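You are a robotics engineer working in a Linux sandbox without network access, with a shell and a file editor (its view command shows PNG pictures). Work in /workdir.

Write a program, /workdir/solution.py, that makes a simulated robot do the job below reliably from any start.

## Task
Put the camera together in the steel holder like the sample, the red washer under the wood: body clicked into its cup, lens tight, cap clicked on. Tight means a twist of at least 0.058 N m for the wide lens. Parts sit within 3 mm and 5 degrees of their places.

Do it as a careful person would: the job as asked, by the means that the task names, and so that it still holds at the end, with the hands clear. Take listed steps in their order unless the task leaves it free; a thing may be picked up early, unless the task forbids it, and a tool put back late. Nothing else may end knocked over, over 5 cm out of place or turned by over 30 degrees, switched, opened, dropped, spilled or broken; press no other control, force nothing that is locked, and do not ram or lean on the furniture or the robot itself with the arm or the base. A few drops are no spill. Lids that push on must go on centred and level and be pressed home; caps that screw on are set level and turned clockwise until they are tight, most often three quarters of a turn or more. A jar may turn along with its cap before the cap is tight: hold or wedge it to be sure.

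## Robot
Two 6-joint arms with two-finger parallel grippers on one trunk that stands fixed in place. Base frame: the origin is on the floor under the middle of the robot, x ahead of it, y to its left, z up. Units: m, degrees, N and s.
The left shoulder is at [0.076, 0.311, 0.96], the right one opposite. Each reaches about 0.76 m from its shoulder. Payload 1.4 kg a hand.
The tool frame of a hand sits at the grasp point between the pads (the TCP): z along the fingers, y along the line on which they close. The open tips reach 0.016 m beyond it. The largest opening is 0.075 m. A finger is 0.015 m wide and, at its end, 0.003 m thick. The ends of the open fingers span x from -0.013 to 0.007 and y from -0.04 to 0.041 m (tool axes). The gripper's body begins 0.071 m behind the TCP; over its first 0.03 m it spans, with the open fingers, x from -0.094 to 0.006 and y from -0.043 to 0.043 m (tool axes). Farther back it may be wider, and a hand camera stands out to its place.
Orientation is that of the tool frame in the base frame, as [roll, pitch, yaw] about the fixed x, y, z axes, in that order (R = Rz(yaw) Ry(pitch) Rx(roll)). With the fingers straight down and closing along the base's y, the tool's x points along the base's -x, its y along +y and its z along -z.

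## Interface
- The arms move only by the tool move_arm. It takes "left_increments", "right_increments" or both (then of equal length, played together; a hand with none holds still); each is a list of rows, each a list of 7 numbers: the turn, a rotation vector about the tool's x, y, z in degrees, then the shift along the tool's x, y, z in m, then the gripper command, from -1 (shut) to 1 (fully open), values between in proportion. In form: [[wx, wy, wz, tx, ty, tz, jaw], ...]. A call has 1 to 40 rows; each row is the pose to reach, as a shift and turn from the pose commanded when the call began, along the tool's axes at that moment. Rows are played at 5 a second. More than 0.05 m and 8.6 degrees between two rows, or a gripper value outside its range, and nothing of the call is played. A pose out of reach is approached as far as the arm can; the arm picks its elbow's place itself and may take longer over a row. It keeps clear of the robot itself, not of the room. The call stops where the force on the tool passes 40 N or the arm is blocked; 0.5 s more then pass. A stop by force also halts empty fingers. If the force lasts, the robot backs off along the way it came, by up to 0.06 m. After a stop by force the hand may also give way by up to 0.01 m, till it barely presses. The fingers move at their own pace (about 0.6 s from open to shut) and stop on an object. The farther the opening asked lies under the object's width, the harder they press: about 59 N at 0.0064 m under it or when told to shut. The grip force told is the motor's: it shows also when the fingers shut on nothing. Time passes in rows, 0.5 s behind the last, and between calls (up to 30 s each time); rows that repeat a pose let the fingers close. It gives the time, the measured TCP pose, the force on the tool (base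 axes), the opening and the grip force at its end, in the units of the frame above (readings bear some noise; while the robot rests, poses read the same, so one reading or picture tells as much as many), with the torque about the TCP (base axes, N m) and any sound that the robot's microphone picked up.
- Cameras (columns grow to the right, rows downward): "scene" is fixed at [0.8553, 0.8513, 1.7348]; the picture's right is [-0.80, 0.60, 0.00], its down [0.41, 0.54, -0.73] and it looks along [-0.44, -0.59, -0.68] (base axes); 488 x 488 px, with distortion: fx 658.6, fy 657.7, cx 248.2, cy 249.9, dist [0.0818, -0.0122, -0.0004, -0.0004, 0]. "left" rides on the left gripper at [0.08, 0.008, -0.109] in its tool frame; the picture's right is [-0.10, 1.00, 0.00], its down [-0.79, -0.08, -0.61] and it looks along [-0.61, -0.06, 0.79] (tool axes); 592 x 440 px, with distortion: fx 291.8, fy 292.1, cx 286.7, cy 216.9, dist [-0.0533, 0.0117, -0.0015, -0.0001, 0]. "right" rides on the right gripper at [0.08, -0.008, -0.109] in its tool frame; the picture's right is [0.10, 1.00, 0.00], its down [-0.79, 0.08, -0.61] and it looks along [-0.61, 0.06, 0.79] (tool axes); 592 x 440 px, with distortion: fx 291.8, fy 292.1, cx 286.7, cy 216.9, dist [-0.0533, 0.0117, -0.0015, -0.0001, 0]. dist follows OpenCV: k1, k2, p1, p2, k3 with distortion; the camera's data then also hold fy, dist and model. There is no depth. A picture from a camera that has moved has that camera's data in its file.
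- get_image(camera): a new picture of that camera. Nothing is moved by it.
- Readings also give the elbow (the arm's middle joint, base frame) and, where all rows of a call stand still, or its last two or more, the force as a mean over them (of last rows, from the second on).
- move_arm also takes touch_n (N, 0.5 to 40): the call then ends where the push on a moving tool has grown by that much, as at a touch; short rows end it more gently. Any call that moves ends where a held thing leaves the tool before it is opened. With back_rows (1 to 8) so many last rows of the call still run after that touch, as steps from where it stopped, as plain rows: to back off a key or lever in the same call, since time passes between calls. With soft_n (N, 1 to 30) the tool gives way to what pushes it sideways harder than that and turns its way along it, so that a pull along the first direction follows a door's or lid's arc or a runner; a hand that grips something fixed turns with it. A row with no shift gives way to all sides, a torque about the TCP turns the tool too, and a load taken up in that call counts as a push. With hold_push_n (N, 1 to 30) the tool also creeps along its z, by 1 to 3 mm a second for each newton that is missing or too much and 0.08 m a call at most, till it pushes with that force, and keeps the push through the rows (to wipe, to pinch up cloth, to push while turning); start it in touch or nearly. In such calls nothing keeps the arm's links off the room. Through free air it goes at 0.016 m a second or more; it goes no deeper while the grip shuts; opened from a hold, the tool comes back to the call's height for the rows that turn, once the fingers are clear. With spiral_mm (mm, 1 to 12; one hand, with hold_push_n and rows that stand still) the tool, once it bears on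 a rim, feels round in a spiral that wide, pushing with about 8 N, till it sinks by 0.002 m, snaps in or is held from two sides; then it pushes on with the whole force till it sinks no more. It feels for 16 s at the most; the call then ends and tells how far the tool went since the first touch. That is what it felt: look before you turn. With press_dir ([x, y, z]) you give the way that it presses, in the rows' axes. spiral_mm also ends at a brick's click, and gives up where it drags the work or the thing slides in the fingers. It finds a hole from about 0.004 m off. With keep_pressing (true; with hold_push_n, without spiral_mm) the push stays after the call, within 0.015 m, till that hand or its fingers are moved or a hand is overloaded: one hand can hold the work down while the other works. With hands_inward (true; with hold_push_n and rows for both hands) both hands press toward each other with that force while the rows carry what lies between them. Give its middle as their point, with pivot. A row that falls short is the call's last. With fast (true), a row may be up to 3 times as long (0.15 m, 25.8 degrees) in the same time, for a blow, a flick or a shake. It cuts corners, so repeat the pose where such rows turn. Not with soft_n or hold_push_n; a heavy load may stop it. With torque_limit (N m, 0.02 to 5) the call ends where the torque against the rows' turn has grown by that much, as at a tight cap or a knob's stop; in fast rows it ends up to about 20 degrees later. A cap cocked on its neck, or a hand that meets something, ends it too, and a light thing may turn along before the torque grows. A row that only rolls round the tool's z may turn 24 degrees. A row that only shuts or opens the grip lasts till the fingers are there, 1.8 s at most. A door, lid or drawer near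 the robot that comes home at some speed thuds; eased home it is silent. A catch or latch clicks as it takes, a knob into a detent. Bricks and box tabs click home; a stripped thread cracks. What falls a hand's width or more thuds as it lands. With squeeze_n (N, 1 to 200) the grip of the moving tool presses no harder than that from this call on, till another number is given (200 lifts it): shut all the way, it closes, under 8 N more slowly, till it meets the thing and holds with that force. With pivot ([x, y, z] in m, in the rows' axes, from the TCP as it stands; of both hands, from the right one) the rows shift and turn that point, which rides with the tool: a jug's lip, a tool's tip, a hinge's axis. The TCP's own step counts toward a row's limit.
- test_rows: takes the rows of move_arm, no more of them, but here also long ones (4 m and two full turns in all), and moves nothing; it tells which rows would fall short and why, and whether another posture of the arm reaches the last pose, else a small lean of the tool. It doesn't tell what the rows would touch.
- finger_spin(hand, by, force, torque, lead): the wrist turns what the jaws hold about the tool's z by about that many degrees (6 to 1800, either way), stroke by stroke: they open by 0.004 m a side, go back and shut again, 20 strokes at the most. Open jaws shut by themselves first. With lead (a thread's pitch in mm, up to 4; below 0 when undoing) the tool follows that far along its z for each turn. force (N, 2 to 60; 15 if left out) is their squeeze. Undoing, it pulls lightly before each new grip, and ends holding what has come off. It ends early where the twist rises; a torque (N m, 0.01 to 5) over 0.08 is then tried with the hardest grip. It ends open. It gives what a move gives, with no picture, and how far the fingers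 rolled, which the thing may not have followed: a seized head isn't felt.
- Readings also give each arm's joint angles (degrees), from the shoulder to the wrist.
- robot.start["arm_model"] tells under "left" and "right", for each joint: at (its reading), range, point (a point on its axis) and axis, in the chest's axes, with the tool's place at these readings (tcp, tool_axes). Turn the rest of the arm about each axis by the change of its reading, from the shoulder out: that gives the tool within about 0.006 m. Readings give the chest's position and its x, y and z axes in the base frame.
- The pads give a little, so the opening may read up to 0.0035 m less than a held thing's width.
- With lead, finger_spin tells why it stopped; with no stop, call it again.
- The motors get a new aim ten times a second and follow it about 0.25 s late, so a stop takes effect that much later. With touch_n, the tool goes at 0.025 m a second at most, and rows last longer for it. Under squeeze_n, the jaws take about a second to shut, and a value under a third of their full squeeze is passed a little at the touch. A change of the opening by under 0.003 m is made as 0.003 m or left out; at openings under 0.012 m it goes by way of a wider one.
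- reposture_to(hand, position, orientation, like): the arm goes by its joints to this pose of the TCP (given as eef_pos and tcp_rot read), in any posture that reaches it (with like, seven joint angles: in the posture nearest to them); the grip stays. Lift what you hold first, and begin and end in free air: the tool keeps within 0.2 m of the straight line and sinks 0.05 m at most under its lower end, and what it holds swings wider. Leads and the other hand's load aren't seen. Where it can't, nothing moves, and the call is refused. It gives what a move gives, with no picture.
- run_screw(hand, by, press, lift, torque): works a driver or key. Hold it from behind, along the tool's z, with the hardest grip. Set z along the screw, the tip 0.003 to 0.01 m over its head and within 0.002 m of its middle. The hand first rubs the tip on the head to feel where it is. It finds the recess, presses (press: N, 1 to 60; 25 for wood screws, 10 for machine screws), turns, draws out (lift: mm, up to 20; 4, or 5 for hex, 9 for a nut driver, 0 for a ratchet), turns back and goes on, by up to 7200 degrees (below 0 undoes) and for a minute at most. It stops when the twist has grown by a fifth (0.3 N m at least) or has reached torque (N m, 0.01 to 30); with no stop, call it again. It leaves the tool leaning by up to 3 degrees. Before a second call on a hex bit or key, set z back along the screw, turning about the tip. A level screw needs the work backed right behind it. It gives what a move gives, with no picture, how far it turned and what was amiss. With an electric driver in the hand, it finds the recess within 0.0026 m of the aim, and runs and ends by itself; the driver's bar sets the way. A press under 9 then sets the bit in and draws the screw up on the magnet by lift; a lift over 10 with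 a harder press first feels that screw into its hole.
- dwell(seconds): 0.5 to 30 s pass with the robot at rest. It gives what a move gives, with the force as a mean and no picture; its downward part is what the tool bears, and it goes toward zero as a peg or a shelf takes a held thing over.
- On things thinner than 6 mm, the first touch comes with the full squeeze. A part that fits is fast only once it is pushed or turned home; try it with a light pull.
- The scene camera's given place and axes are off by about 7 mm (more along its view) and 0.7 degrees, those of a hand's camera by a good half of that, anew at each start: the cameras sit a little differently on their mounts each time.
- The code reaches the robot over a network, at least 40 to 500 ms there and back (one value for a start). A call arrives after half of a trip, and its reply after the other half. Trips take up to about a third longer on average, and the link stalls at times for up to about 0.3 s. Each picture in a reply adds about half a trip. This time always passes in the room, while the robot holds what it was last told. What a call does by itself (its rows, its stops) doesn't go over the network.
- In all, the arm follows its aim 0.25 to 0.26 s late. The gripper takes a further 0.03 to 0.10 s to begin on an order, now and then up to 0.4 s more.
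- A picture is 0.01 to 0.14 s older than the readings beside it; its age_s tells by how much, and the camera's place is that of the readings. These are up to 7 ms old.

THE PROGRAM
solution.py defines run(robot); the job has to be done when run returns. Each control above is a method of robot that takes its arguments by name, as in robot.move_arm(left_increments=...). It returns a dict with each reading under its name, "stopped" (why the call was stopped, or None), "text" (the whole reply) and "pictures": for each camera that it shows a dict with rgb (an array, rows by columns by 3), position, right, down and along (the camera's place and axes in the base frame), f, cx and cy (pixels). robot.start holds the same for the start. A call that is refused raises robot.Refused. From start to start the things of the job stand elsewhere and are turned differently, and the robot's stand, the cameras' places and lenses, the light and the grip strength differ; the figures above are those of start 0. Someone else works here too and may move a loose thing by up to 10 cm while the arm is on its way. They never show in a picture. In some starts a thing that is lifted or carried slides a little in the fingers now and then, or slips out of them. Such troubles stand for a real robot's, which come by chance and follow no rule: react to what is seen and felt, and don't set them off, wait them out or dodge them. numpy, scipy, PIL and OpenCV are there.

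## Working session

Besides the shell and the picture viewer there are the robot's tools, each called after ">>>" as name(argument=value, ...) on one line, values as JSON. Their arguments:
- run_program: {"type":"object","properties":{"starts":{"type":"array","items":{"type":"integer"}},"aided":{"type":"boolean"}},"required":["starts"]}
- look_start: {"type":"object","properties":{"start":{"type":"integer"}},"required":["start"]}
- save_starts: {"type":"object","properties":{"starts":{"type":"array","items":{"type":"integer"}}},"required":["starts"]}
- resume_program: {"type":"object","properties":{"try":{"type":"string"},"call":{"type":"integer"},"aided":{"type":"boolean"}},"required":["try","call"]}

Start 0 reads:
time_s: 0.0
left_eef_pos: [0.2563, 0.4714, 0.98]
left_tcp_rot: [179.2, -0.2, -179.7]
left_wrist_force: [0.5, -0.2, 0.4]
left_wrist_torque: [0.04, 0.0, -0.02]
left_width: 0.0752
left_gripper_force: 0.0
left_joint angles: [-35.1, 4.7, 0.0, 99.7, 75.3, 90.8, -34.8]
left_elbow: [0.094, 0.3241, 1.223]
right_eef_pos: [0.2504, -0.1124, 1.0231]
right_tcp_rot: [-179.8, 0.4, -179.7]
right_wrist_force: [0.1, 0.4, -0.1]
right_wrist_torque: [-0.03, -0.03, -0.01]
right_width: 0.0752
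right_gripper_force: 0.0
right_joint angles: [39.0, 6.7, 0.0, 87.5, 85.5, 90.4, 38.6]
right_elbow: [0.0999, -0.2682, 1.222]
chest position: [-0.0, 0.0002, 0.9599]
chest axes: [[1.0, -0.0002, 0.0], [0.0002, 1.0, 0.0], [0.0, 0.0, 1.0]]
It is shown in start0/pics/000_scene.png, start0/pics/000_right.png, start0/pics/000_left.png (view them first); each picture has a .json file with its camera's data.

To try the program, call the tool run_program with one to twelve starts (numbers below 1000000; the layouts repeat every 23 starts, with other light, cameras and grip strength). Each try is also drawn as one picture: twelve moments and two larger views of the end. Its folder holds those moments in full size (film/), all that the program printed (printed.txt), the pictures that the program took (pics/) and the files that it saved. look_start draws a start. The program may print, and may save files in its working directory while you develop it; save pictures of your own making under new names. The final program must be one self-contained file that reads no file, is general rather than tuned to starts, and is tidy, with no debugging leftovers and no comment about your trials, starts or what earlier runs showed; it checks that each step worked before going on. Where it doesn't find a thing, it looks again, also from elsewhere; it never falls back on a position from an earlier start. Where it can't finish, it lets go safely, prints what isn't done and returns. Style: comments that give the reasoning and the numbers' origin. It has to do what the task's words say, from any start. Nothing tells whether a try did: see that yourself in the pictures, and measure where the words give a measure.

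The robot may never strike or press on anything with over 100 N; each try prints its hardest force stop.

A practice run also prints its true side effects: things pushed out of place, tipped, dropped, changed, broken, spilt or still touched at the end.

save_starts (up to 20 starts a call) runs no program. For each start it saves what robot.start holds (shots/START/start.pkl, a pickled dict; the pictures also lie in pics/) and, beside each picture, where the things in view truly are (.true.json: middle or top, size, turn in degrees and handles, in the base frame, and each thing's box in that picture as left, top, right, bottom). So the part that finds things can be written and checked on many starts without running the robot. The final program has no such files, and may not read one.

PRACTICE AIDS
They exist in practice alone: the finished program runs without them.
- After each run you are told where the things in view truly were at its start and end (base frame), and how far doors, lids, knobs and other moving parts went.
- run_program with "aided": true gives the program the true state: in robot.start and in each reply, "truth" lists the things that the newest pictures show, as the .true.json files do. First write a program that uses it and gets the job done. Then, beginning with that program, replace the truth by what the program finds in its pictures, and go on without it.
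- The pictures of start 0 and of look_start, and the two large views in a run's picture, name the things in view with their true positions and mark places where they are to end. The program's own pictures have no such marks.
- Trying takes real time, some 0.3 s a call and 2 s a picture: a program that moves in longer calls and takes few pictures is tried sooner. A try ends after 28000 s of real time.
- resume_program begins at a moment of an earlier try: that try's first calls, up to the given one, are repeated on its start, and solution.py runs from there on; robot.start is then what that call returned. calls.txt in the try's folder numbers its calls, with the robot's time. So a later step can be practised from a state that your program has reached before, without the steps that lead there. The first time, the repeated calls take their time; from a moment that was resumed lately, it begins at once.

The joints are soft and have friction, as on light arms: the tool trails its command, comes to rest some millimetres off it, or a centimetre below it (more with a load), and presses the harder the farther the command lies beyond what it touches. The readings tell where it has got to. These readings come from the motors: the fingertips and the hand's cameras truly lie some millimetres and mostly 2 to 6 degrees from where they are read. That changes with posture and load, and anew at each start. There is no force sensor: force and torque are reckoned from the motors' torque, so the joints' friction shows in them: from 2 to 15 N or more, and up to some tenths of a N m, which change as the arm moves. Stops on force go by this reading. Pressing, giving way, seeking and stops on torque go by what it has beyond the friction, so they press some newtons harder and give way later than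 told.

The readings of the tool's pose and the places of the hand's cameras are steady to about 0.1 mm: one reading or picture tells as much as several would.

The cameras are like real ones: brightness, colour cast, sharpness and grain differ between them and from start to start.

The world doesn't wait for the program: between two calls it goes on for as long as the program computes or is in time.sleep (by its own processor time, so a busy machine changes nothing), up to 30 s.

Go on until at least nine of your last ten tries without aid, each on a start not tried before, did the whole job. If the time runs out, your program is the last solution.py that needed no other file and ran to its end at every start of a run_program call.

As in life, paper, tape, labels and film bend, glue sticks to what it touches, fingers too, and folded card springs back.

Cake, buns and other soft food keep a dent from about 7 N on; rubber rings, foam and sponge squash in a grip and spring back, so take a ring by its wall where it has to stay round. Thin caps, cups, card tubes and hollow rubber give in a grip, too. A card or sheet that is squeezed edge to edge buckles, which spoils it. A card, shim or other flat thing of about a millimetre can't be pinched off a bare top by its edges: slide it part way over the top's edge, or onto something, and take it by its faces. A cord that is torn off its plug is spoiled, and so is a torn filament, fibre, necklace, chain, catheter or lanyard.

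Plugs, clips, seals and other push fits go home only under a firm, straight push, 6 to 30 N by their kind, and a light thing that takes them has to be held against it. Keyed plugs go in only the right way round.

```bash
cd /workdir && ls -laR . | head -60 && cat start0/pics/*.json
```

```text
.:
total 16
drwxr-xr-x  4 agent agent 4096 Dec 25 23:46 .
drwxr-xr-x 22 root  root  4096 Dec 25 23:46 ..
drwxr-xr-x  2 agent agent 4096 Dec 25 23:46 pics
drwxr-xr-x  3 agent agent 4096 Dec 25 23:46 start0

./pics:
total 8
drwxr-xr-x 2 agent agent 4096 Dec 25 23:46 .
drwxr-xr-x 4 agent agent 4096 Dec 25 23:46 ..

./start0:
total 12
drwxr-xr-x 3 agent agent 4096 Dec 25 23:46 .
drwxr-xr-x 4 agent agent 4096 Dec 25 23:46 ..
drwxr-xr-x 2 agent agent 4096 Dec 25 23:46 pics

./start0/pics:
total 1072
drwxr-xr-x 2 agent agent   4096 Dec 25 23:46 .
drwxr-xr-x 3 agent agent   4096 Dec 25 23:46 ..
-rw-r--r-- 1 agent agent    278 Jan  1  1970 000_left.json
-rw-r--r-- 1 agent agent 373037 Jan  1  1970 000_left.png
-rw-r--r-- 1 agent agent    277 Jan  1  1970 000_right.json
-rw-r--r-- 1 agent agent 381986 Jan  1  1970 000_right.png
-rw-r--r-- 1 agent agent    277 Jan  1  1970 000_scene.json
-rw-r--r-- 1 agent agent 314214 Jan  1  1970 000_scene.png
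{"position": [0.1755, 0.4771, 1.0889], "right": [0.0929, 0.9956, 0.0145], "down": [0.7893, -0.0825, 0.6085], "along": [0.607, -0.0451, -0.7934], "f": 291.8, "cx": 286.7, "cy": 216.9, "fy": 292.1, "dist": [-0.0533, 0.0117, -0.0015, -0.0001, 0], "model": "radial", "age_s": 0.106}{"position": [0.1695, -0.1205, 1.1322], "right": [-0.1033, 0.9946, -0.005], "down": [0.7814, 0.0843, 0.6183], "along": [0.6155, 0.06, -0.7859], "f": 291.8, "cx": 286.7, "cy": 216.9, "fy": 292.1, "dist": [-0.0533, 0.0117, -0.0015, -0.0001, 0], "model": "radial", "age_s": 0.127}{"position": [0.8553, 0.8513, 1.7348], "right": [-0.801, 0.5986, 0.0], "down": [0.4062, 0.5436, -0.7345], "along": [-0.4397, -0.5884, -0.6786], "f": 658.6, "cx": 248.2, "cy": 249.9, "fy": 657.7, "dist": [0.0818, -0.0122, -0.0004, -0.0004, 0], "model": "radial", "age_s": 0.115}
```

View /workdir/start0/pics/000_scene.png

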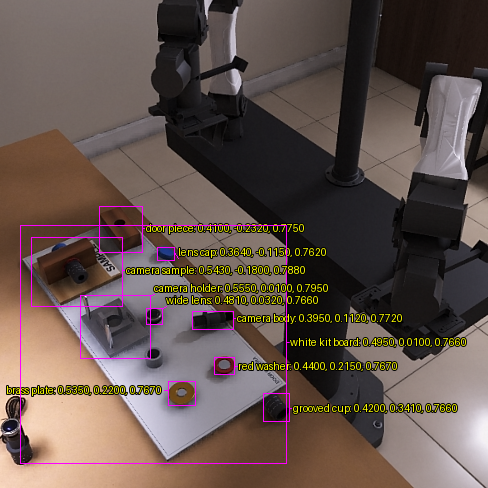

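View /workdir/start0/pics/000_right.png

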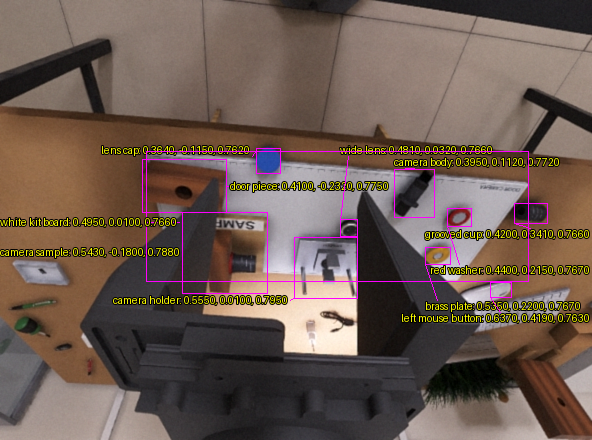

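View /workdir/start0/pics/000_left.png

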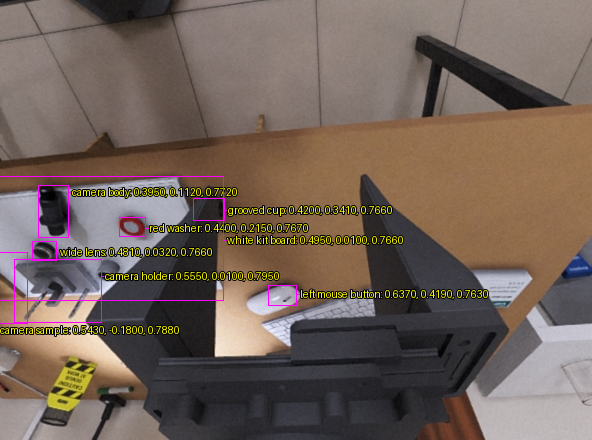

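>>> save_starts(starts=[0,1,2,3,4,5,6,7,8,9,10,11,12,13,14,15,16,17,18,19])

```text
shots/0: start.pkl, pics/000_scene.true.json, pics/000_right.true.json, pics/000_left.true.json
shots/1: start.pkl, pics/000_scene.true.json, pics/000_right.true.json, pics/000_left.true.json
shots/2: start.pkl, pics/000_scene.true.json, pics/000_right.true.json, pics/000_left.true.json
shots/3: start.pkl, pics/000_scene.true.json, pics/000_right.true.json, pics/000_left.true.json
shots/4: start.pkl, pics/000_scene.true.json, pics/000_right.true.json, pics/000_left.true.json
shots/5: start.pkl, pics/000_scene.true.json, pics/000_right.true.json, pics/000_left.true.json
shots/6: start.pkl, pics/000_scene.true.json, pics/000_right.true.json, pics/000_left.true.json
shots/7: start.pkl, pics/000_scene.true.json, pics/000_right.true.json, pics/000_left.true.json
shots/8: start.pkl, pics/000_scene.true.json, pics/000_right.true.json, pics/000_left.true.json
shots/9: start.pkl, pics/000_scene.true.json, pics/000_right.true.json, pics/000_left.true.json
shots/10: start.pkl, pics/000_scene.true.json, pics/000_right.true.json, pics/000_left.true.json
shots/11: start.pkl, pics/000_scene.true.json, pics/000_right.true.json, pics/000_left.true.json
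shots/12: start.pkl, pics/000_scene.true.json, pics/000_right.true.json, pics/000_left.true.json
shots/13: start.pkl, pics/000_scene.true.json, pics/000_right.true.json, pics/000_left.true.json
shots/14: start.pkl, pics/000_scene.true.json, pics/000_right.true.json, pics/000_left.true.json
shots/15: start.pkl, pics/000_scene.true.json, pics/000_right.true.json, pics/000_left.true.json
shots/16: start.pkl, pics/000_scene.true.json, pics/000_right.true.json, pics/000_left.true.json
shots/17: start.pkl, pics/000_scene.true.json, pics/000_right.true.json, pics/000_left.true.json
shots/18: start.pkl, pics/000_scene.true.json, pics/000_right.true.json, pics/000_left.true.json
shots/19: start.pkl, pics/000_scene.true.json, pics/000_right.true.json, pics/000_left.true.json
```

```bash
cd /workdir && nproc && free -g && python3 -c "import cv2,scipy,numpy,sys;print(sys.version,cv2.__version__,scipy.__version__,numpy.__version__)"; pip list 2>/dev/null
```

```text
2
               total        used        free      shared  buff/cache   available
Mem:               3           0           3           0           0           3
Swap:              0           0           0
3.13.15 (main, Aug  5 2026, 12:25:43) [GCC 15.3.0] 4.12.0 1.16.1 2.3.5
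```

```bash
cd /workdir && ls shots/0 shots/0/pics; cat shots/0/pics/000_scene.true.json; echo; cat shots/0/pics/000_right.true.json; echo; python3 -c "
import pickle,pprint
s=pickle.load(open('shots/0/start.pkl','rb'))
for k,v in s.items():
    if k=='pictures':
        for c,p in v.items():
            print(c,{a:(b.shape if a=='rgb' else b) for a,b in p.items()})
    else: print(k, repr(v))
"
```

```text
shots/0:
pics
start.pkl

shots/0/pics:
000_left.json
000_left.png
000_left.true.json
000_right.json
000_right.png
000_right.true.json
000_scene.json
000_scene.png
000_scene.true.json
{"time_s": 0.0, "things": [{"name": "grooved cup", "centre": [0.42, 0.341, 0.766], "size": [0.031, 0.031, 0.036], "yaw": -3.0, "tilt": 90, "foot_top_z": [0.744, 0.787], "box": [263, 393, 289, 421]}, {"name": "red washer", "centre": [0.44, 0.215, 0.767], "size": [0.038, 0.038, 0.004], "yaw": -90.0, "tilt": 0, "foot_top_z": [0.765, 0.769], "box": [214, 357, 234, 374]}, {"name": "door piece", "centre": [0.41, -0.232, 0.775], "size": [0.11, 0.05, 0.035], "yaw": -95.0, "tilt": 0, "foot_top_z": [0.758, 0.793], "box": [99, 206, 142, 252]}, {"name": "brass plate", "centre": [0.535, 0.22, 0.767], "size": [0.046, 0.046, 0.004], "yaw": -90.0, "tilt": 0, "foot_top_z": [0.765, 0.769], "box": [168, 381, 195, 405]}, {"name": "camera body", "centre": [0.395, 0.112, 0.772], "size": [0.035, 0.031, 0.079], "yaw": -109.0, "tilt": 97, "foot_top_z": [0.752, 0.792], "box": [192, 311, 233, 329]}, {"name": "wide lens", "centre": [0.481, 0.032, 0.766], "size": [0.03, 0.03, 0.017], "yaw": -109.0, "tilt": 0, "foot_top_z": [0.758, 0.775], "box": [146, 308, 162, 324]}, {"name": "lens cap", "centre": [0.364, -0.115, 0.762], "size": [0.035, 0.035, 0.012], "yaw": 76.0, "tilt": 23, "foot_top_z": [0.748, 0.776], "box": [157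, 247, 174, 260]}, {"name": "white kit board", "centre": [0.495, 0.01, 0.766], "size": [0.6, 0.25, 0.032], "yaw": -90.0, "tilt": 0, "foot_top_z": [0.75, 0.782], "box": [20, 225, 286, 463]}, {"name": "camera sample", "centre": [0.543, -0.18, 0.788], "size": [0.14, 0.14, 0.06], "yaw": -90.0, "tilt": 0, "foot_top_z": [0.758, 0.818], "box": [31, 237, 122, 306]}, {"name": "camera holder", "centre": [0.555, 0.01, 0.795], "size": [0.12, 0.084, 0.074], "yaw": -90.0, "tilt": 0, "foot_top_z": [0.758, 0.832], "box": [80, 295, 150, 358]}, {"name": "left mouse button", "centre": [0.637, 0.419, 0.763], "handles": [[0.633, 0.424, 0.769]], "moves": "turns", "axis": [-0.86, -0.51, 0.0], "pivot": [0.656, 0.41, 0.77], "now": -0.0, "shut_open": [0.0, 2.0]}]}
{"time_s": 0.0, "things": [{"name": "grooved cup", "centre": [0.42, 0.341, 0.766], "size": [0.031, 0.031, 0.036], "yaw": -3.0, "tilt": 90, "foot_top_z": [0.744, 0.787], "box": [514, 203, 547, 223]}, {"name": "red washer", "centre": [0.44, 0.215, 0.767], "size": [0.038, 0.038, 0.004], "yaw": -90.0, "tilt": 0, "foot_top_z": [0.765, 0.769], "box": [447, 208, 471, 226]}, {"name": "door piece", "centre": [0.41, -0.232, 0.775], "size": [0.11, 0.05, 0.035], "yaw": -95.0, "tilt": 0, "foot_top_z": [0.758, 0.793], "box": [142, 159, 226, 212]}, {"name": "brass plate", "centre": [0.535, 0.22, 0.767], "size": [0.046, 0.046, 0.004], "yaw": -90.0, "tilt": 0, "foot_top_z": [0.765, 0.769], "box": [425, 247, 450, 264]}, {"name": "camera body", "centre": [0.395, 0.112, 0.772], "size": [0.035, 0.031, 0.079], "yaw": -109.0, "tilt": 97, "foot_top_z": [0.752, 0.792], "box": [394, 169, 434, 217]}, {"name": "wide lens", "centre": [0.481, 0.032, 0.766], "size": [0.03, 0.03, 0.017], "yaw": -109.0, "tilt": 0, "foot_top_z": [0.758, 0.775], "box": [340, 219, 357, 236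]}, {"name": "lens cap", "centre": [0.364, -0.115, 0.762], "size": [0.035, 0.035, 0.012], "yaw": 76.0, "tilt": 23, "foot_top_z": [0.748, 0.776], "box": [256, 148, 280, 173]}, {"name": "white kit board", "centre": [0.495, 0.01, 0.766], "size": [0.6, 0.25, 0.032], "yaw": -90.0, "tilt": 0, "foot_top_z": [0.75, 0.782], "box": [146, 151, 528, 281]}, {"name": "camera sample", "centre": [0.543, -0.18, 0.788], "size": [0.14, 0.14, 0.06], "yaw": -90.0, "tilt": 0, "foot_top_z": [0.758, 0.818], "box": [182, 212, 267, 293]}, {"name": "camera holder", "centre": [0.555, 0.01, 0.795], "size": [0.12, 0.084, 0.074], "yaw": -90.0, "tilt": 0, "foot_top_z": [0.758, 0.832], "box": [294, 237, 357, 298]}, {"name": "left mouse button", "centre": [0.637, 0.419, 0.763], "handles": [[0.633, 0.424, 0.769]], "moves": "turns", "axis": [-0.86, -0.51, 0.0], "pivot": [0.656, 0.41, 0.77], "now": -0.0, "shut_open": [0.0, 2.0], "box": [490, 282, 511, 297]}]}
stopped None
text 'time_s: 0.0\nleft_eef_pos: [0.2563, 0.4714, 0.98]\nleft_tcp_rot: [179.2, -0.2, -179.7]\nleft_wrist_force: [0.5, -0.2, 0.4]\nleft_wrist_torque: [0.04, 0.0, -0.02]\nleft_width: 0.0752\nleft_gripper_force: 0.0\nleft_joint angles: [-35.1, 4.7, 0.0, 99.7, 75.3, 90.8, -34.8]\nleft_elbow: [0.094, 0.3241, 1.223]\nright_eef_pos: [0.2504, -0.1124, 1.0231]\nright_tcp_rot: [-179.8, 0.4, -179.7]\nright_wrist_force: [0.1, 0.4, -0.1]\nright_wrist_torque: [-0.03, -0.03, -0.01]\nright_width: 0.0752\nright_gripper_force: 0.0\nright_joint angles: [39.0, 6.7, 0.0, 87.5, 85.5, 90.4, 38.6]\nright_elbow: [0.0999, -0.2682, 1.222]\nchest position: [-0.0, 0.0002, 0.9599]\nchest axes: [[1.0, -0.0002, 0.0], [0.0002, 1.0, 0.0], [0.0, 0.0, 1.0]]'
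time_s 0.0
left_eef_pos [0.2563, 0.4714, 0.98]
left_tcp_rot [179.2, -0.2, -179.7]
left_wrist_force [0.5, -0.2, 0.4]
left_wrist_torque [0.04, 0.0, -0.02]
left_width 0.0752
left_gripper_force 0.0
left_joint angles [-35.1, 4.7, 0.0, 99.7, 75.3, 90.8, -34.8]
left_elbow [0.094, 0.3241, 1.223]
right_eef_pos [0.2504, -0.1124, 1.0231]
right_tcp_rot [-179.8, 0.4, -179.7]
right_wrist_force [0.1, 0.4, -0.1]
right_wrist_torque [-0.03, -0.03, -0.01]
right_width 0.0752
right_gripper_force 0.0
right_joint angles [39.0, 6.7, 0.0, 87.5, 85.5, 90.4, 38.6]
right_elbow [0.0999, -0.2682, 1.222]
chest position [-0.0, 0.0002, 0.9599]
chest axes [[1.0, -0.0002, 0.0], [0.0002, 1.0, 0.0], [0.0, 0.0, 1.0]]
scene {'position': array([0.8553, 0.8513, 1.7348]), 'right': array([-0.801 ,  0.5986,  0.    ]), 'down': array([ 0.4062,  0.5436, -0.7345]), 'along': array([-0.4397, -0.5884, -0.6786]), 'f': 658.6, 'cx': 248.2, 'cy': 249.9, 'fy': 657.7, 'dist': array([ 0.0818, -0.0122, -0.0004, -0.0004,  0.    ]), 'model': 'radial', 'age_s': 0.115, 'rgb': (488, 488, 3)}
right {'position': array([ 0.1695, -0.1205,  1.1322]), 'right': array([-0.1033,  0.9946, -0.005 ]), 'down': array([0.7814, 0.0843, 0.6183]), 'along': array([ 0.6155,  0.06  , -0.7859]), 'f': 291.8, 'cx': 286.7, 'cy': 216.9, 'fy': 292.1, 'dist': array([-0.0533,  0.0117, -0.0015, -0.0001,  0.    ]), 'model': 'radial', 'age_s': 0.127, 'rgb': (440, 592, 3)}
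left {'position': array([0.1755, 0.4771, 1.0889]), 'right': array([0.0929, 0.9956, 0.0145]), 'down': array([ 0.7893, -0.0825,  0.6085]), 'along': array([ 0.607 , -0.0451, -0.7934]), 'f': 291.8, 'cx': 286.7, 'cy': 216.9, 'fy': 292.1, 'dist': array([-0.0533,  0.0117, -0.0015, -0.0001,  0.    ]), 'model': 'radial', 'age_s': 0.106, 'rgb': (440, 592, 3)}
arm_model {'left': {'at': [-35.11, 4.74, 0.0, 99.69, 75.28, 90.83, -34.83], 'range': [[-148.0, 173.0], [-88.0, 118.0], [0.0, 0.0], [2.0, 175.0], [-88.0, 88.0], [2.0, 178.0], [-118.0, 118.0]], 'point': [[0.06, 0.3, -0.0409], [0.0764, 0.3115, 0.0], [0.0764, 0.3115, 0.0], [0.0942, 0.324, 0.2631], [0.3005, 0.4691, 0.2601], [0.3331, 0.4921, 0.1863], [0.3007, 0.4699, 0.1508]], 'axis': [[0.0, 0.0, -1.0], [-0.5752, 0.818, 0.0], [0.0, 0.0, 0.0], [-0.5752, 0.818, 0.0], [-0.5752, 0.818, 0.0], [0.818, 0.5752, 0.0049], [0.0043, -0.0147, 0.9999]], 'slides': [False, False, False, False, False, False, False], 'tcp': [0.2561, 0.4716, 0.02], 'tool_axes': [[-1.0, -0.005, 0.0042], [-0.0049, 0.9999, 0.0147], [-0.0043, 0.0147, -0.9999]]}, 'right': {'at': [38.98, 6.73, 0.0, 87.54, 85.53, 90.45, 38.62], 'range': [[-148.0, 173.0], [-88.0, 118.0], [0.0, 0.0], [2.0, 175.0], [-88.0, 88.0], [2.0, 178.0], [-118.0, 118.0]], 'point': [[0.06, -0.3, -0.0409], [0.0755, -0.2874, 0.0], [0.0755, -0.2874, 0.0], [0.0996, -0.2679, 0.2622], [0.293, -0.1114, 0.3038], [0.3239, -0.0864, 0.2299], [0.2935, -0.1114, 0.1945]], 'axis': [[0.0, 0.0, 1.0], [-0.6291, 0.7774, 0.0], [0.0, 0.0, 0.0], [-0.6291, 0.7774, 0.0], [-0.6291, 0.7774, 0.0], [-0.7774, -0.629, -0.0034], [0.0075, -0.0039, -1.0]], 'slides': [False, False, False, False, False, False, False], 'tcp': [0.2505, -0.1122, 0.0631], 'tool_axes': [[-1.0, -0.0063, -0.0075], [-0.0063, 1.0, -0.004], [0.0075, -0.0039, -1.0]]}}
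```

>>> save_starts(starts=[20,21,22])

```text
shots/20: start.pkl, pics/000_scene.true.json, pics/000_right.true.json, pics/000_left.true.json
shots/21: start.pkl, pics/000_scene.true.json, pics/000_right.true.json, pics/000_left.true.json
shots/22: start.pkl, pics/000_scene.true.json, pics/000_right.true.json, pics/000_left.true.json
```

```bash
cd /workdir && mkdir -p tools view && python3 -c "
import json,glob
for i in range(23):
    d={}
    for c in ['scene','right','left']:
        for t in json.load(open(f'shots/{i}/pics/000_{c}.true.json'))['things']:
            d[t['name']]=t
    print('---',i)
    for n,t in sorted(d.items()):
        print('  ',n,t.get('centre'),t.get('size'),t.get('yaw'),t.get('tilt'),t.get('foot_top_z'))
" > view/truth.txt; head -150 view/truth.txt
python3 -c "
import cv2,numpy as np
ims=[cv2.imread(f'shots/{i}/pics/000_scene.png') for i in range(12)]
print([i.shape for i in ims])
ims=[cv2.resize(i,(488,488)) for i in ims]
cv2.imwrite('view/a.png',np.vstack([np.hstack(ims[r*4:r*4+4]) for r in range(3)]))
"
```

```text
--- 0
   brass plate [0.535, 0.22, 0.767] [0.046, 0.046, 0.004] -90.0 0 [0.765, 0.769]
   camera body [0.395, 0.112, 0.772] [0.035, 0.031, 0.079] -109.0 97 [0.752, 0.792]
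   camera holder [0.555, 0.01, 0.795] [0.12, 0.084, 0.074] -90.0 0 [0.758, 0.832]
   camera sample [0.543, -0.18, 0.788] [0.14, 0.14, 0.06] -90.0 0 [0.758, 0.818]
   door piece [0.41, -0.232, 0.775] [0.11, 0.05, 0.035] -95.0 0 [0.758, 0.793]
   grooved cup [0.42, 0.341, 0.766] [0.031, 0.031, 0.036] -3.0 90 [0.744, 0.787]
   left mouse button [0.637, 0.419, 0.763] None None None None
   lens cap [0.364, -0.115, 0.762] [0.035, 0.035, 0.012] 76.0 23 [0.748, 0.776]
   red washer [0.44, 0.215, 0.767] [0.038, 0.038, 0.004] -90.0 0 [0.765, 0.769]
   white kit board [0.495, 0.01, 0.766] [0.6, 0.25, 0.032] -90.0 0 [0.75, 0.782]
   wide lens [0.481, 0.032, 0.766] [0.03, 0.03, 0.017] -109.0 0 [0.758, 0.775]
--- 1
   brass plate [0.585, 0.17, 0.767] [0.046, 0.046, 0.004] -90.0 0 [0.765, 0.769]
   camera body [0.43, 0.141, 0.772] [0.035, 0.031, 0.079] -60.0 99 [0.75, 0.793]
   camera holder [0.605, -0.04, 0.795] [0.12, 0.084, 0.074] -90.0 0 [0.758, 0.832]
   camera sample [0.593, -0.23, 0.788] [0.14, 0.14, 0.06] -90.0 0 [0.758, 0.818]
   door piece [0.43, -0.274, 0.775] [0.11, 0.05, 0.035] -112.0 0 [0.758, 0.793]
   grooved cup [0.431, 0.081, 0.776] [0.031, 0.031, 0.036] 41.0 0 [0.758, 0.794]
   lens cap [0.416, -0.021, 0.763] [0.035, 0.035, 0.012] 6.0 25 [0.749, 0.776]
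   red washer [0.49, 0.165, 0.767] [0.038, 0.038, 0.004] -90.0 0 [0.765, 0.769]
   white kit board [0.545, -0.04, 0.766] [0.6, 0.25, 0.032] -90.0 0 [0.75, 0.782]
   wide lens [0.545, 0.085, 0.766] [0.03, 0.03, 0.017] 13.0 0 [0.758, 0.775]
--- 2
   brass plate [0.535, 0.22, 0.767] [0.046, 0.046, 0.004] -90.0 0 [0.765, 0.769]
   camera body [0.436, 0.042, 0.772] [0.035, 0.031, 0.079] 48.0 97 [0.752, 0.792]
   camera holder [0.555, 0.01, 0.795] [0.12, 0.084, 0.074] -90.0 0 [0.758, 0.832]
   camera sample [0.543, -0.18, 0.788] [0.14, 0.14, 0.06] -90.0 0 [0.758, 0.818]
   door piece [0.425, -0.093, 0.775] [0.11, 0.05, 0.035] -80.0 0 [0.758, 0.793]
   grooved cup [0.379, 0.032, 0.776] [0.031, 0.031, 0.036] -14.0 0 [0.758, 0.794]
   left mouse button [0.637, 0.419, 0.763] None None None None
   lens cap [0.451, 0.161, 0.764] [0.035, 0.035, 0.012] -2.0 0 [0.758, 0.77]
   red washer [0.44, 0.215, 0.767] [0.038, 0.038, 0.004] -90.0 0 [0.765, 0.769]
   white kit board [0.495, 0.01, 0.766] [0.6, 0.25, 0.032] -90.0 0 [0.75, 0.782]
   wide lens [0.557, 0.286, 0.766] [0.03, 0.03, 0.017] 173.0 0 [0.758, 0.775]
--- 3
   brass plate [0.535, 0.22, 0.767] [0.046, 0.046, 0.004] -90.0 0 [0.765, 0.769]
   camera body [0.526, 0.296, 0.772] [0.035, 0.031, 0.079] -119.0 97 [0.752, 0.792]
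   camera holder [0.555, 0.01, 0.795] [0.12, 0.084, 0.074] -90.0 0 [0.758, 0.832]
   camera sample [0.543, -0.18, 0.788] [0.14, 0.14, 0.06] -90.0 0 [0.758, 0.818]
   door piece [0.433, -0.14, 0.775] [0.11, 0.05, 0.035] -90.0 0 [0.758, 0.793]
   grooved cup [0.383, -0.033, 0.776] [0.031, 0.031, 0.036] 8.0 0 [0.758, 0.794]
   lens cap [0.466, 0.03, 0.764] [0.035, 0.035, 0.012] -160.0 0 [0.758, 0.77]
   red washer [0.44, 0.215, 0.767] [0.038, 0.038, 0.004] -90.0 0 [0.765, 0.769]
   white kit board [0.495, 0.01, 0.766] [0.6, 0.25, 0.032] -90.0 0 [0.75, 0.782]
   wide lens [0.379, 0.154, 0.766] [0.03, 0.03, 0.017] 98.0 0 [0.758, 0.775]
--- 4
   brass plate [0.635, 0.12, 0.767] [0.046, 0.046, 0.004] -90.0 0 [0.765, 0.769]
   camera body [0.594, 0.191, 0.772] [0.035, 0.031, 0.079] -49.0 97 [0.752, 0.792]
   camera holder [0.655, -0.09, 0.795] [0.12, 0.084, 0.074] -90.0 0 [0.758, 0.832]
   camera sample [0.643, -0.28, 0.788] [0.14, 0.14, 0.06] -90.0 0 [0.758, 0.818]
   door piece [0.498, -0.329, 0.775] [0.11, 0.05, 0.035] -133.0 0 [0.758, 0.793]
   grooved cup [0.546, 0.191, 0.776] [0.031, 0.031, 0.036] 11.0 0 [0.758, 0.794]
   lens cap [0.485, 0.04, 0.764] [0.035, 0.035, 0.012] 83.0 0 [0.758, 0.77]
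   red washer [0.54, 0.115, 0.767] [0.038, 0.038, 0.004] -90.0 0 [0.765, 0.769]
   white kit board [0.595, -0.09, 0.766] [0.6, 0.25, 0.032] -90.0 0 [0.75, 0.782]
   wide lens [0.482, -0.026, 0.766] [0.03, 0.03, 0.017] -16.0 0 [0.758, 0.775]
--- 5
   brass plate [0.635, 0.27, 0.767] [0.046, 0.046, 0.004] -90.0 0 [0.765, 0.769]
   camera body [0.468, 0.151, 0.769] [0.035, 0.031, 0.079] -77.0 107 [0.743, 0.796]
   camera sample [0.643, -0.13, 0.788] [0.14, 0.14, 0.06] -90.0 0 [0.758, 0.818]
   door piece [0.533, -0.09, 0.775] [0.11, 0.05, 0.035] -90.0 0 [0.758, 0.793]
   grooved cup [0.498, 0.087, 0.776] [0.031, 0.031, 0.036] -115.0 0 [0.758, 0.794]
   lens cap [0.471, -0.08, 0.764] [0.035, 0.035, 0.012] -140.0 0 [0.758, 0.77]
   red washer [0.54, 0.265, 0.767] [0.038, 0.038, 0.004] -90.0 0 [0.765, 0.769]
   white kit board [0.595, 0.06, 0.766] [0.6, 0.25, 0.032] -90.0 0 [0.75, 0.782]
   wide lens [0.501, 0.024, 0.766] [0.03, 0.03, 0.017] 32.0 0 [0.758, 0.775]
--- 6
   brass plate [0.635, 0.27, 0.767] [0.046, 0.046, 0.004] -90.0 0 [0.765, 0.769]
   camera body [0.537, 0.017, 0.772] [0.035, 0.031, 0.079] 156.0 97 [0.752, 0.792]
   camera sample [0.643, -0.13, 0.788] [0.14, 0.14, 0.06] -90.0 0 [0.758, 0.818]
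   door piece [0.497, -0.148, 0.775] [0.11, 0.05, 0.035] 77.0 0 [0.758, 0.793]
   grooved cup [0.443, -0.005, 0.765] [0.031, 0.031, 0.036] 99.0 91 [0.743, 0.788]
   lens cap [0.472, 0.179, 0.764] [0.035, 0.035, 0.012] 49.0 0 [0.758, 0.77]
   red washer [0.54, 0.265, 0.767] [0.038, 0.038, 0.004] -90.0 0 [0.765, 0.769]
   white kit board [0.595, 0.06, 0.766] [0.6, 0.25, 0.032] -90.0 0 [0.75, 0.782]
   wide lens [0.528, 0.342, 0.766] [0.03, 0.03, 0.017] 124.0 0 [0.758, 0.775]
--- 7
   brass plate [0.535, 0.12, 0.767] [0.046, 0.046, 0.004] -90.0 0 [0.765, 0.769]
   camera body [0.494, 0.048, 0.772] [0.035, 0.031, 0.079] -70.0 97 [0.752, 0.792]
   camera holder [0.555, -0.09, 0.795] [0.12, 0.084, 0.074] -90.0 0 [0.758, 0.832]
   camera sample [0.543, -0.28, 0.788] [0.14, 0.14, 0.06] -90.0 0 [0.758, 0.818]
   door piece [0.36, 0.066, 0.774] [0.11, 0.05, 0.035] -82.0 12 [0.75, 0.798]
   grooved cup [0.413, 0.171, 0.776] [0.031, 0.031, 0.036] -163.0 0 [0.758, 0.794]
   left mouse button [0.637, 0.319, 0.763] None None None None
   lens cap [0.363, -0.028, 0.762] [0.035, 0.035, 0.012] 11.0 20 [0.749, 0.774]
   red washer [0.44, 0.115, 0.767] [0.038, 0.038, 0.004] -90.0 0 [0.765, 0.769]
   white kit board [0.495, -0.09, 0.766] [0.6, 0.25, 0.032] -90.0 0 [0.75, 0.782]
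   wide lens [0.426, -0.335, 0.766] [0.03, 0.03, 0.017] 141.0 0 [0.758, 0.775]
--- 8
   brass plate [0.485, 0.12, 0.767] [0.046, 0.046, 0.004] -90.0 0 [0.765, 0.769]
   camera body [0.386, 0.179, 0.772] [0.035, 0.031, 0.079] -160.0 97 [0.752, 0.792]
   camera holder [0.505, -0.09, 0.795] [0.12, 0.084, 0.074] -90.0 0 [0.758, 0.832]
   camera sample [0.493, -0.28, 0.788] [0.14, 0.14, 0.06] -90.0 0 [0.758, 0.818]
   door piece [0.383, -0.24, 0.775] [0.11, 0.05, 0.035] -90.0 0 [0.758, 0.793]
   function key [0.612, 0.491, 0.759] None None None None
   grooved cup [0.455, 0.204, 0.776] [0.031, 0.031, 0.036] 47.0 0 [0.758, 0.794]
   left alt key [0.629, 0.454, 0.759] None None None None
   left control key [0.604, 0.508, 0.759] None None None None
   left mouse button [0.587, 0.319, 0.763] None None None None
   lens cap [0.322, -0.314, 0.764] [0.035, 0.035, 0.012] -165.0 0 [0.758, 0.77]
   menu key [0.62, 0.474, 0.759] None None None None
   red washer [0.39, 0.115, 0.767] [0.038, 0.038, 0.004] -90.0 0 [0.765, 0.769]
   right mouse button [0.607, 0.332, 0.763] None None None None
   white kit board [0.445, -0.09, 0.766] [0.6, 0.25, 0.032] -90.0 0 [0.75, 0.782]
   wide lens [0.322, -0.141, 0.766] [0.03, 0.03, 0.017] 43.0 0 [0.758, 0.775]
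--- 9
   brass plate [0.635, 0.32, 0.767] [0.046, 0.046, 0.004] -90.0 0 [0.765, 0.769]
   camera body [0.487, 0.159, 0.772] [0.035, 0.031, 0.079] 128.0 97 [0.752, 0.792]
   camera sample [0.643, -0.08, 0.788] [0.14, 0.14, 0.06] -90.0 0 [0.758, 0.818]
   door piece [0.495, -0.08, 0.775] [0.11, 0.05, 0.035] -139.0 0 [0.758, 0.793]
   grooved cup [0.693, 0.3, 0.776] [0.031, 0.031, 0.036] 75.0 0 [0.758, 0.794]
   lens cap [0.497, 0.083, 0.764] [0.035, 0.035, 0.012] 7.0 0 [0.758, 0.77]
   red washer [0.54, 0.315, 0.767] [0.038, 0.038, 0.004] -90.0 0 [0.765, 0.769]
   white kit board [0.595, 0.11, 0.766] [0.6, 0.25, 0.032] -90.0 0 [0.75, 0.782]
   wide lens [0.46, 0.37, 0.763] [0.03, 0.03, 0.017] 11.0 21 [0.749, 0.777]
--- 10
   brass plate [0.585, 0.17, 0.767] [0.046, 0.046, 0.004] -90.0 0 [0.765, 0.769]
   camera body [0.435, 0.098, 0.772] [0.035, 0.031, 0.079] 110.0 97 [0.752, 0.792]
   camera holder [0.605, -0.04, 0.795] [0.12, 0.084, 0.074] -90.0 0 [0.758, 0.832]
   camera sample [0.593, -0.23, 0.788] [0.14, 0.14, 0.06] -90.0 0 [0.758, 0.818]
   door piece [0.451, -0.248, 0.775] [0.11, 0.05, 0.035] 49.0 0 [0.758, 0.793]
   grooved cup [0.539, 0.229, 0.776] [0.031, 0.031, 0.036] 51.0 0 [0.758, 0.794]
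   lens cap [0.411, -0.087, 0.761] [0.035, 0.035, 0.012] -133.0 19 [0.747, 0.775]
   red washer [0.49, 0.165, 0.767] [0.038, 0.038, 0.004] -90.0 0 [0.765, 0.769]
   white kit board [0.545, -0.04, 0.766] [0.6, 0.25, 0.032] -90.0 0 [0.75, 0.782]
   wide lens [0.53, -0.037, 0.766] [0.03, 0.03, 0.017] -109.0 0 [0.758, 0.775]
--- 11
   brass plate [0.485, 0.27, 0.767] [0.046, 0.046, 0.004] -90.0 0 [0.765, 0.769]
   camera body [0.532, 0.188, 0.772] [0.035, 0.031, 0.079] 25.0 97 [0.752, 0.792]
   camera holder [0.505, 0.06, 0.795] [0.12, 0.084, 0.074] -90.0 0 [0.758, 0.832]
   camera sample [0.493, -0.13, 0.788] [0.14, 0.14, 0.06] -90.0 0 [0.758, 0.818]
   computer mouse [0.612, 0.45, 0.762] [0.113, 0.06, 0.024] 120.0 0 [0.75, 0.774]
   door piece [0.372, -0.15, 0.775] [0.11, 0.05, 0.035] -104.0 0 [0.758, 0.793]
   grooved cup [0.464, 0.348, 0.776] [0.031, 0.031, 0.036] 12.0 0 [0.758, 0.794]
   left mouse button [0.587, 0.469, 0.763] None None None None
   lens cap [0.331, 0.115, 0.764] [0.035, 0.035, 0.012] -151.0 0 [0.758, 0.77]
   red washer [0.39, 0.265, 0.767] [0.038, 0.038, 0.004] -90.0 0 [0.765, 0.769]
   right mouse button [0.607, 0.482, 0.763] None None None None
   white kit board [0.445, 0.06, 0.766] [0.6, 0.25, 0.032] -90.0 0 [0.75, 0.782]
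   wide lens [0.387, -0.019, 0.766] [0.03, 0.03, 0.017] -105.0 0 [0.758, 0.775]
--- 12
   brass plate [0.585, 0.17, 0.767] [0.046, 0.046, 0.004] -90.0 0 [0.765, 0.769]
   camera body [0.431, -0.048, 0.772] [0.035, 0.031, 0.079] 146.0 97 [0.752, 0.792]
   camera holder [0.605, -0.04, 0.795] [0.12, 0.084, 0.074] -90.0 0 [0.758, 0.832]
   camera sample [0.593, -0.23, 0.788] [0.14, 0.14, 0.06] -90.0 0 [0.758, 0.818]
   door piece [0.454, -0.219, 0.775] [0.11, 0.05, 0.035] 77.0 0 [0.758, 0.793]
   grooved cup [0.517, -0.003, 0.776] [0.031, 0.031, 0.036] -31.0 0 [0.758, 0.794]
   lens cap [0.415, 0.064, 0.762] [0.035, 0.035, 0.012] 177.0 23 [0.75, 0.775]
   red washer [0.49, 0.165, 0.767] [0.038, 0.038, 0.004] -90.0 0 [0.765, 0.769]
[(488, 488, 3), (488, 488, 3), (488, 488, 3), (488, 488, 3), (488, 488, 3), (488, 488, 3), (488, 488, 3), (488, 488, 3), (488, 488, 3), (488, 488, 3), (488, 488, 3), (488, 488, 3)]
```

View /workdir/view/a.png

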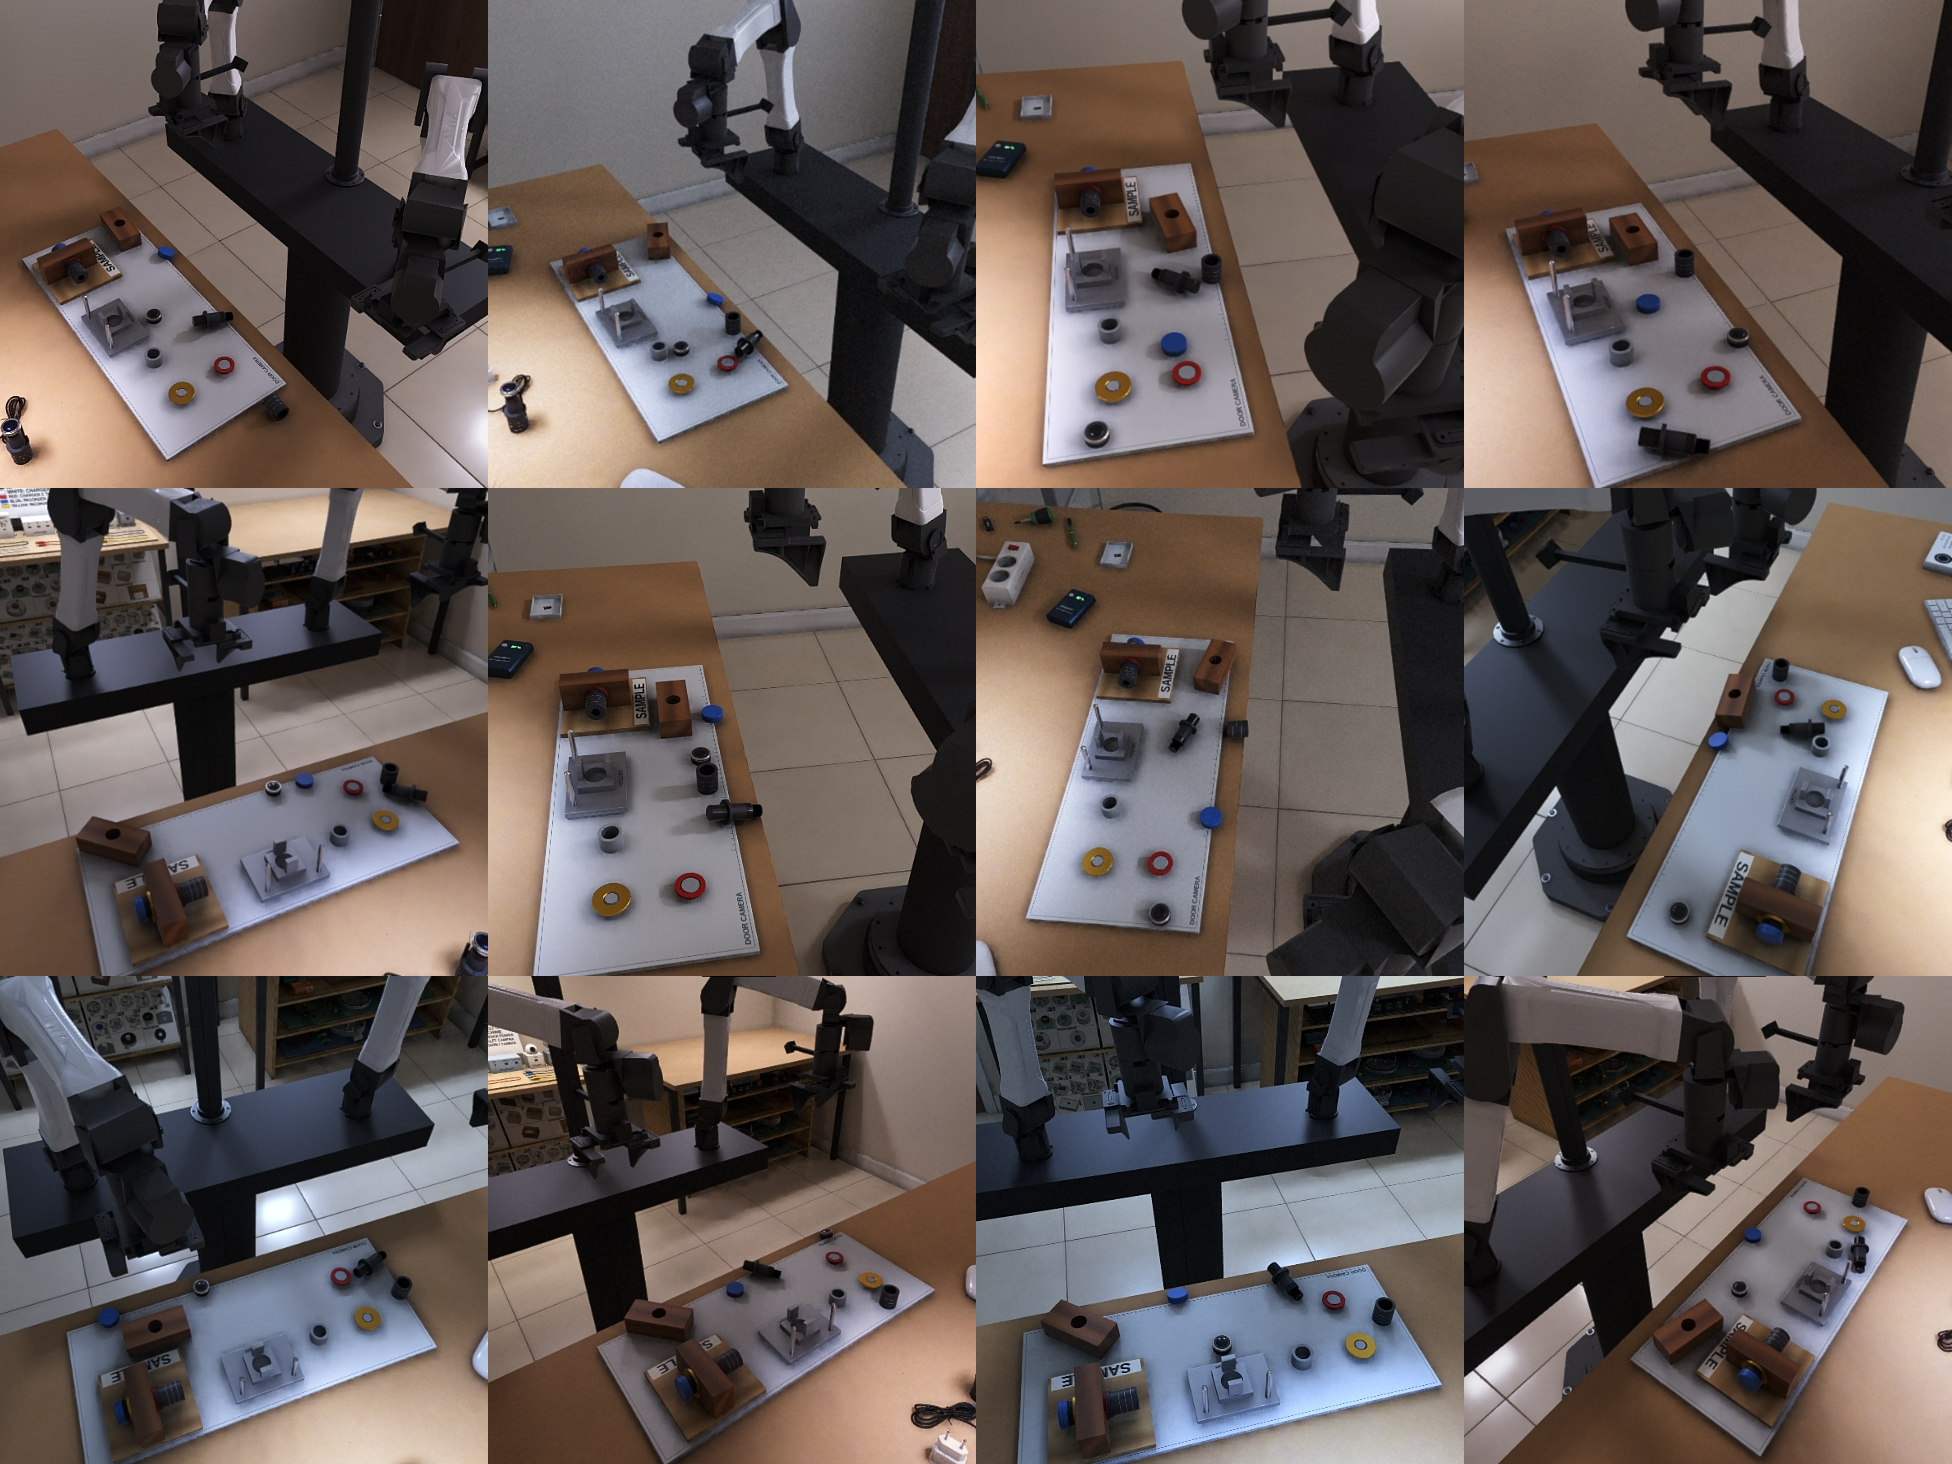

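```bash
cd /workdir && python3 -c "
import json,glob
for i in range(23):
    d={}
    for c in ['scene','right','left']:
        for t in json.load(open(f'shots/{i}/pics/000_{c}.true.json'))['things']:
            d[t['name']]=t
    b=d['white kit board']['centre']
    s=f'{i:2d} B{b[:2]} '
    for n in ['grooved cup','camera body','door piece','wide lens','lens cap']:
        t=d.get(n)
        if t is None: s+=' | '+n+' none'; continue
        c=t['centre']
        s+=f' | {n.split()[-1]} {c[0]-b[0]:.3f},{c[1]-b[1]:.3f},{c[2]:.3f} y{t[\"yaw\"]:.0f} t{t[\"tilt\"]}'
    print(s)
"
python3 -c "
import cv2,numpy as np
ims=[cv2.imread(f'shots/{i}/pics/000_scene.png') for i in list(range(12,23))+[0]]
cv2.imwrite('view/a.png',np.vstack([np.hstack(ims[r*4:r*4+4]) for r in range(3)]))
a=cv2.imread('shots/10/pics/000_scene.png')[280:488,20:420]
b=cv2.imread('shots/5/pics/000_scene.png')[160:460,40:290]
cv2.imwrite('view/b.png',cv2.resize(a,None,fx=4,fy=4,interpolation=cv2.INTER_CUBIC))
"
```

```text
 0 B[0.495, 0.01]  | cup -0.075,0.331,0.766 y-3 t90 | body -0.100,0.102,0.772 y-109 t97 | piece -0.085,-0.242,0.775 y-95 t0 | lens -0.014,0.022,0.766 y-109 t0 | cap -0.131,-0.125,0.762 y76 t23
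 1 B[0.545, -0.04]  | cup -0.114,0.121,0.776 y41 t0 | body -0.115,0.181,0.772 y-60 t99 | piece -0.115,-0.234,0.775 y-112 t0 | lens 0.000,0.125,0.766 y13 t0 | cap -0.129,0.019,0.763 y6 t25
 2 B[0.495, 0.01]  | cup -0.116,0.022,0.776 y-14 t0 | body -0.059,0.032,0.772 y48 t97 | piece -0.070,-0.103,0.775 y-80 t0 | lens 0.062,0.276,0.766 y173 t0 | cap -0.044,0.151,0.764 y-2 t0
 3 B[0.495, 0.01]  | cup -0.112,-0.043,0.776 y8 t0 | body 0.031,0.286,0.772 y-119 t97 | piece -0.062,-0.150,0.775 y-90 t0 | lens -0.116,0.144,0.766 y98 t0 | cap -0.029,0.020,0.764 y-160 t0
 4 B[0.595, -0.09]  | cup -0.049,0.281,0.776 y11 t0 | body -0.001,0.281,0.772 y-49 t97 | piece -0.097,-0.239,0.775 y-133 t0 | lens -0.113,0.064,0.766 y-16 t0 | cap -0.110,0.130,0.764 y83 t0
 5 B[0.595, 0.06]  | cup -0.097,0.027,0.776 y-115 t0 | body -0.127,0.091,0.769 y-77 t107 | piece -0.062,-0.150,0.775 y-90 t0 | lens -0.094,-0.036,0.766 y32 t0 | cap -0.124,-0.140,0.764 y-140 t0
 6 B[0.595, 0.06]  | cup -0.152,-0.065,0.765 y99 t91 | body -0.058,-0.043,0.772 y156 t97 | piece -0.098,-0.208,0.775 y77 t0 | lens -0.067,0.282,0.766 y124 t0 | cap -0.123,0.119,0.764 y49 t0
 7 B[0.495, -0.09]  | cup -0.082,0.261,0.776 y-163 t0 | body -0.001,0.138,0.772 y-70 t97 | piece -0.135,0.156,0.774 y-82 t12 | lens -0.069,-0.245,0.766 y141 t0 | cap -0.132,0.062,0.762 y11 t20
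 8 B[0.445, -0.09]  | cup 0.010,0.294,0.776 y47 t0 | body -0.059,0.269,0.772 y-160 t97 | piece -0.062,-0.150,0.775 y-90 t0 | lens -0.123,-0.051,0.766 y43 t0 | cap -0.123,-0.224,0.764 y-165 t0
 9 B[0.595, 0.11]  | cup 0.098,0.190,0.776 y75 t0 | body -0.108,0.049,0.772 y128 t97 | piece -0.100,-0.190,0.775 y-139 t0 | lens -0.135,0.260,0.763 y11 t21 | cap -0.098,-0.027,0.764 y7 t0
10 B[0.545, -0.04]  | cup -0.006,0.269,0.776 y51 t0 | body -0.110,0.138,0.772 y110 t97 | piece -0.094,-0.208,0.775 y49 t0 | lens -0.015,0.003,0.766 y-109 t0 | cap -0.134,-0.047,0.761 y-133 t19
11 B[0.445, 0.06]  | cup 0.019,0.288,0.776 y12 t0 | body 0.087,0.128,0.772 y25 t97 | piece -0.073,-0.210,0.775 y-104 t0 | lens -0.058,-0.079,0.766 y-105 t0 | cap -0.114,0.055,0.764 y-151 t0
12 B[0.545, -0.04]  | cup -0.028,0.037,0.776 y-31 t0 | body -0.114,-0.008,0.772 y146 t97 | piece -0.091,-0.179,0.775 y77 t0 | lens -0.123,0.184,0.766 y-111 t0 | cap -0.130,0.104,0.762 y177 t23
13 B[0.445, 0.01]  | cup -0.008,-0.089,0.776 y178 t0 | body -0.094,0.021,0.772 y97 t97 | piece -0.098,-0.174,0.775 y74 t0 | lens 0.040,0.292,0.766 y81 t0 | cap -0.014,-0.027,0.764 y-95 t0
14 B[0.545, 0.06]  | cup -0.124,0.041,0.776 y9 t0 | body 0.044,0.288,0.772 y155 t98 | piece -0.098,-0.225,0.775 y-138 t0 | lens -0.018,0.119,0.766 y150 t0 | cap -0.133,0.139,0.761 y-69 t19
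15 B[0.445, 0.06]  | cup 0.071,0.123,0.776 y155 t0 | body -0.001,0.130,0.772 y178 t97 | piece -0.107,-0.220,0.775 y-133 t0 | lens -0.103,0.109,0.766 y-4 t0 | cap -0.099,-0.044,0.764 y-164 t0Traceback (most recent call last):
  File "<string>", line 8, in <module>
    b=d['white kit board']['centre']
      ~^^^^^^^^^^^^^^^^^^^
KeyError: 'white kit board'
```

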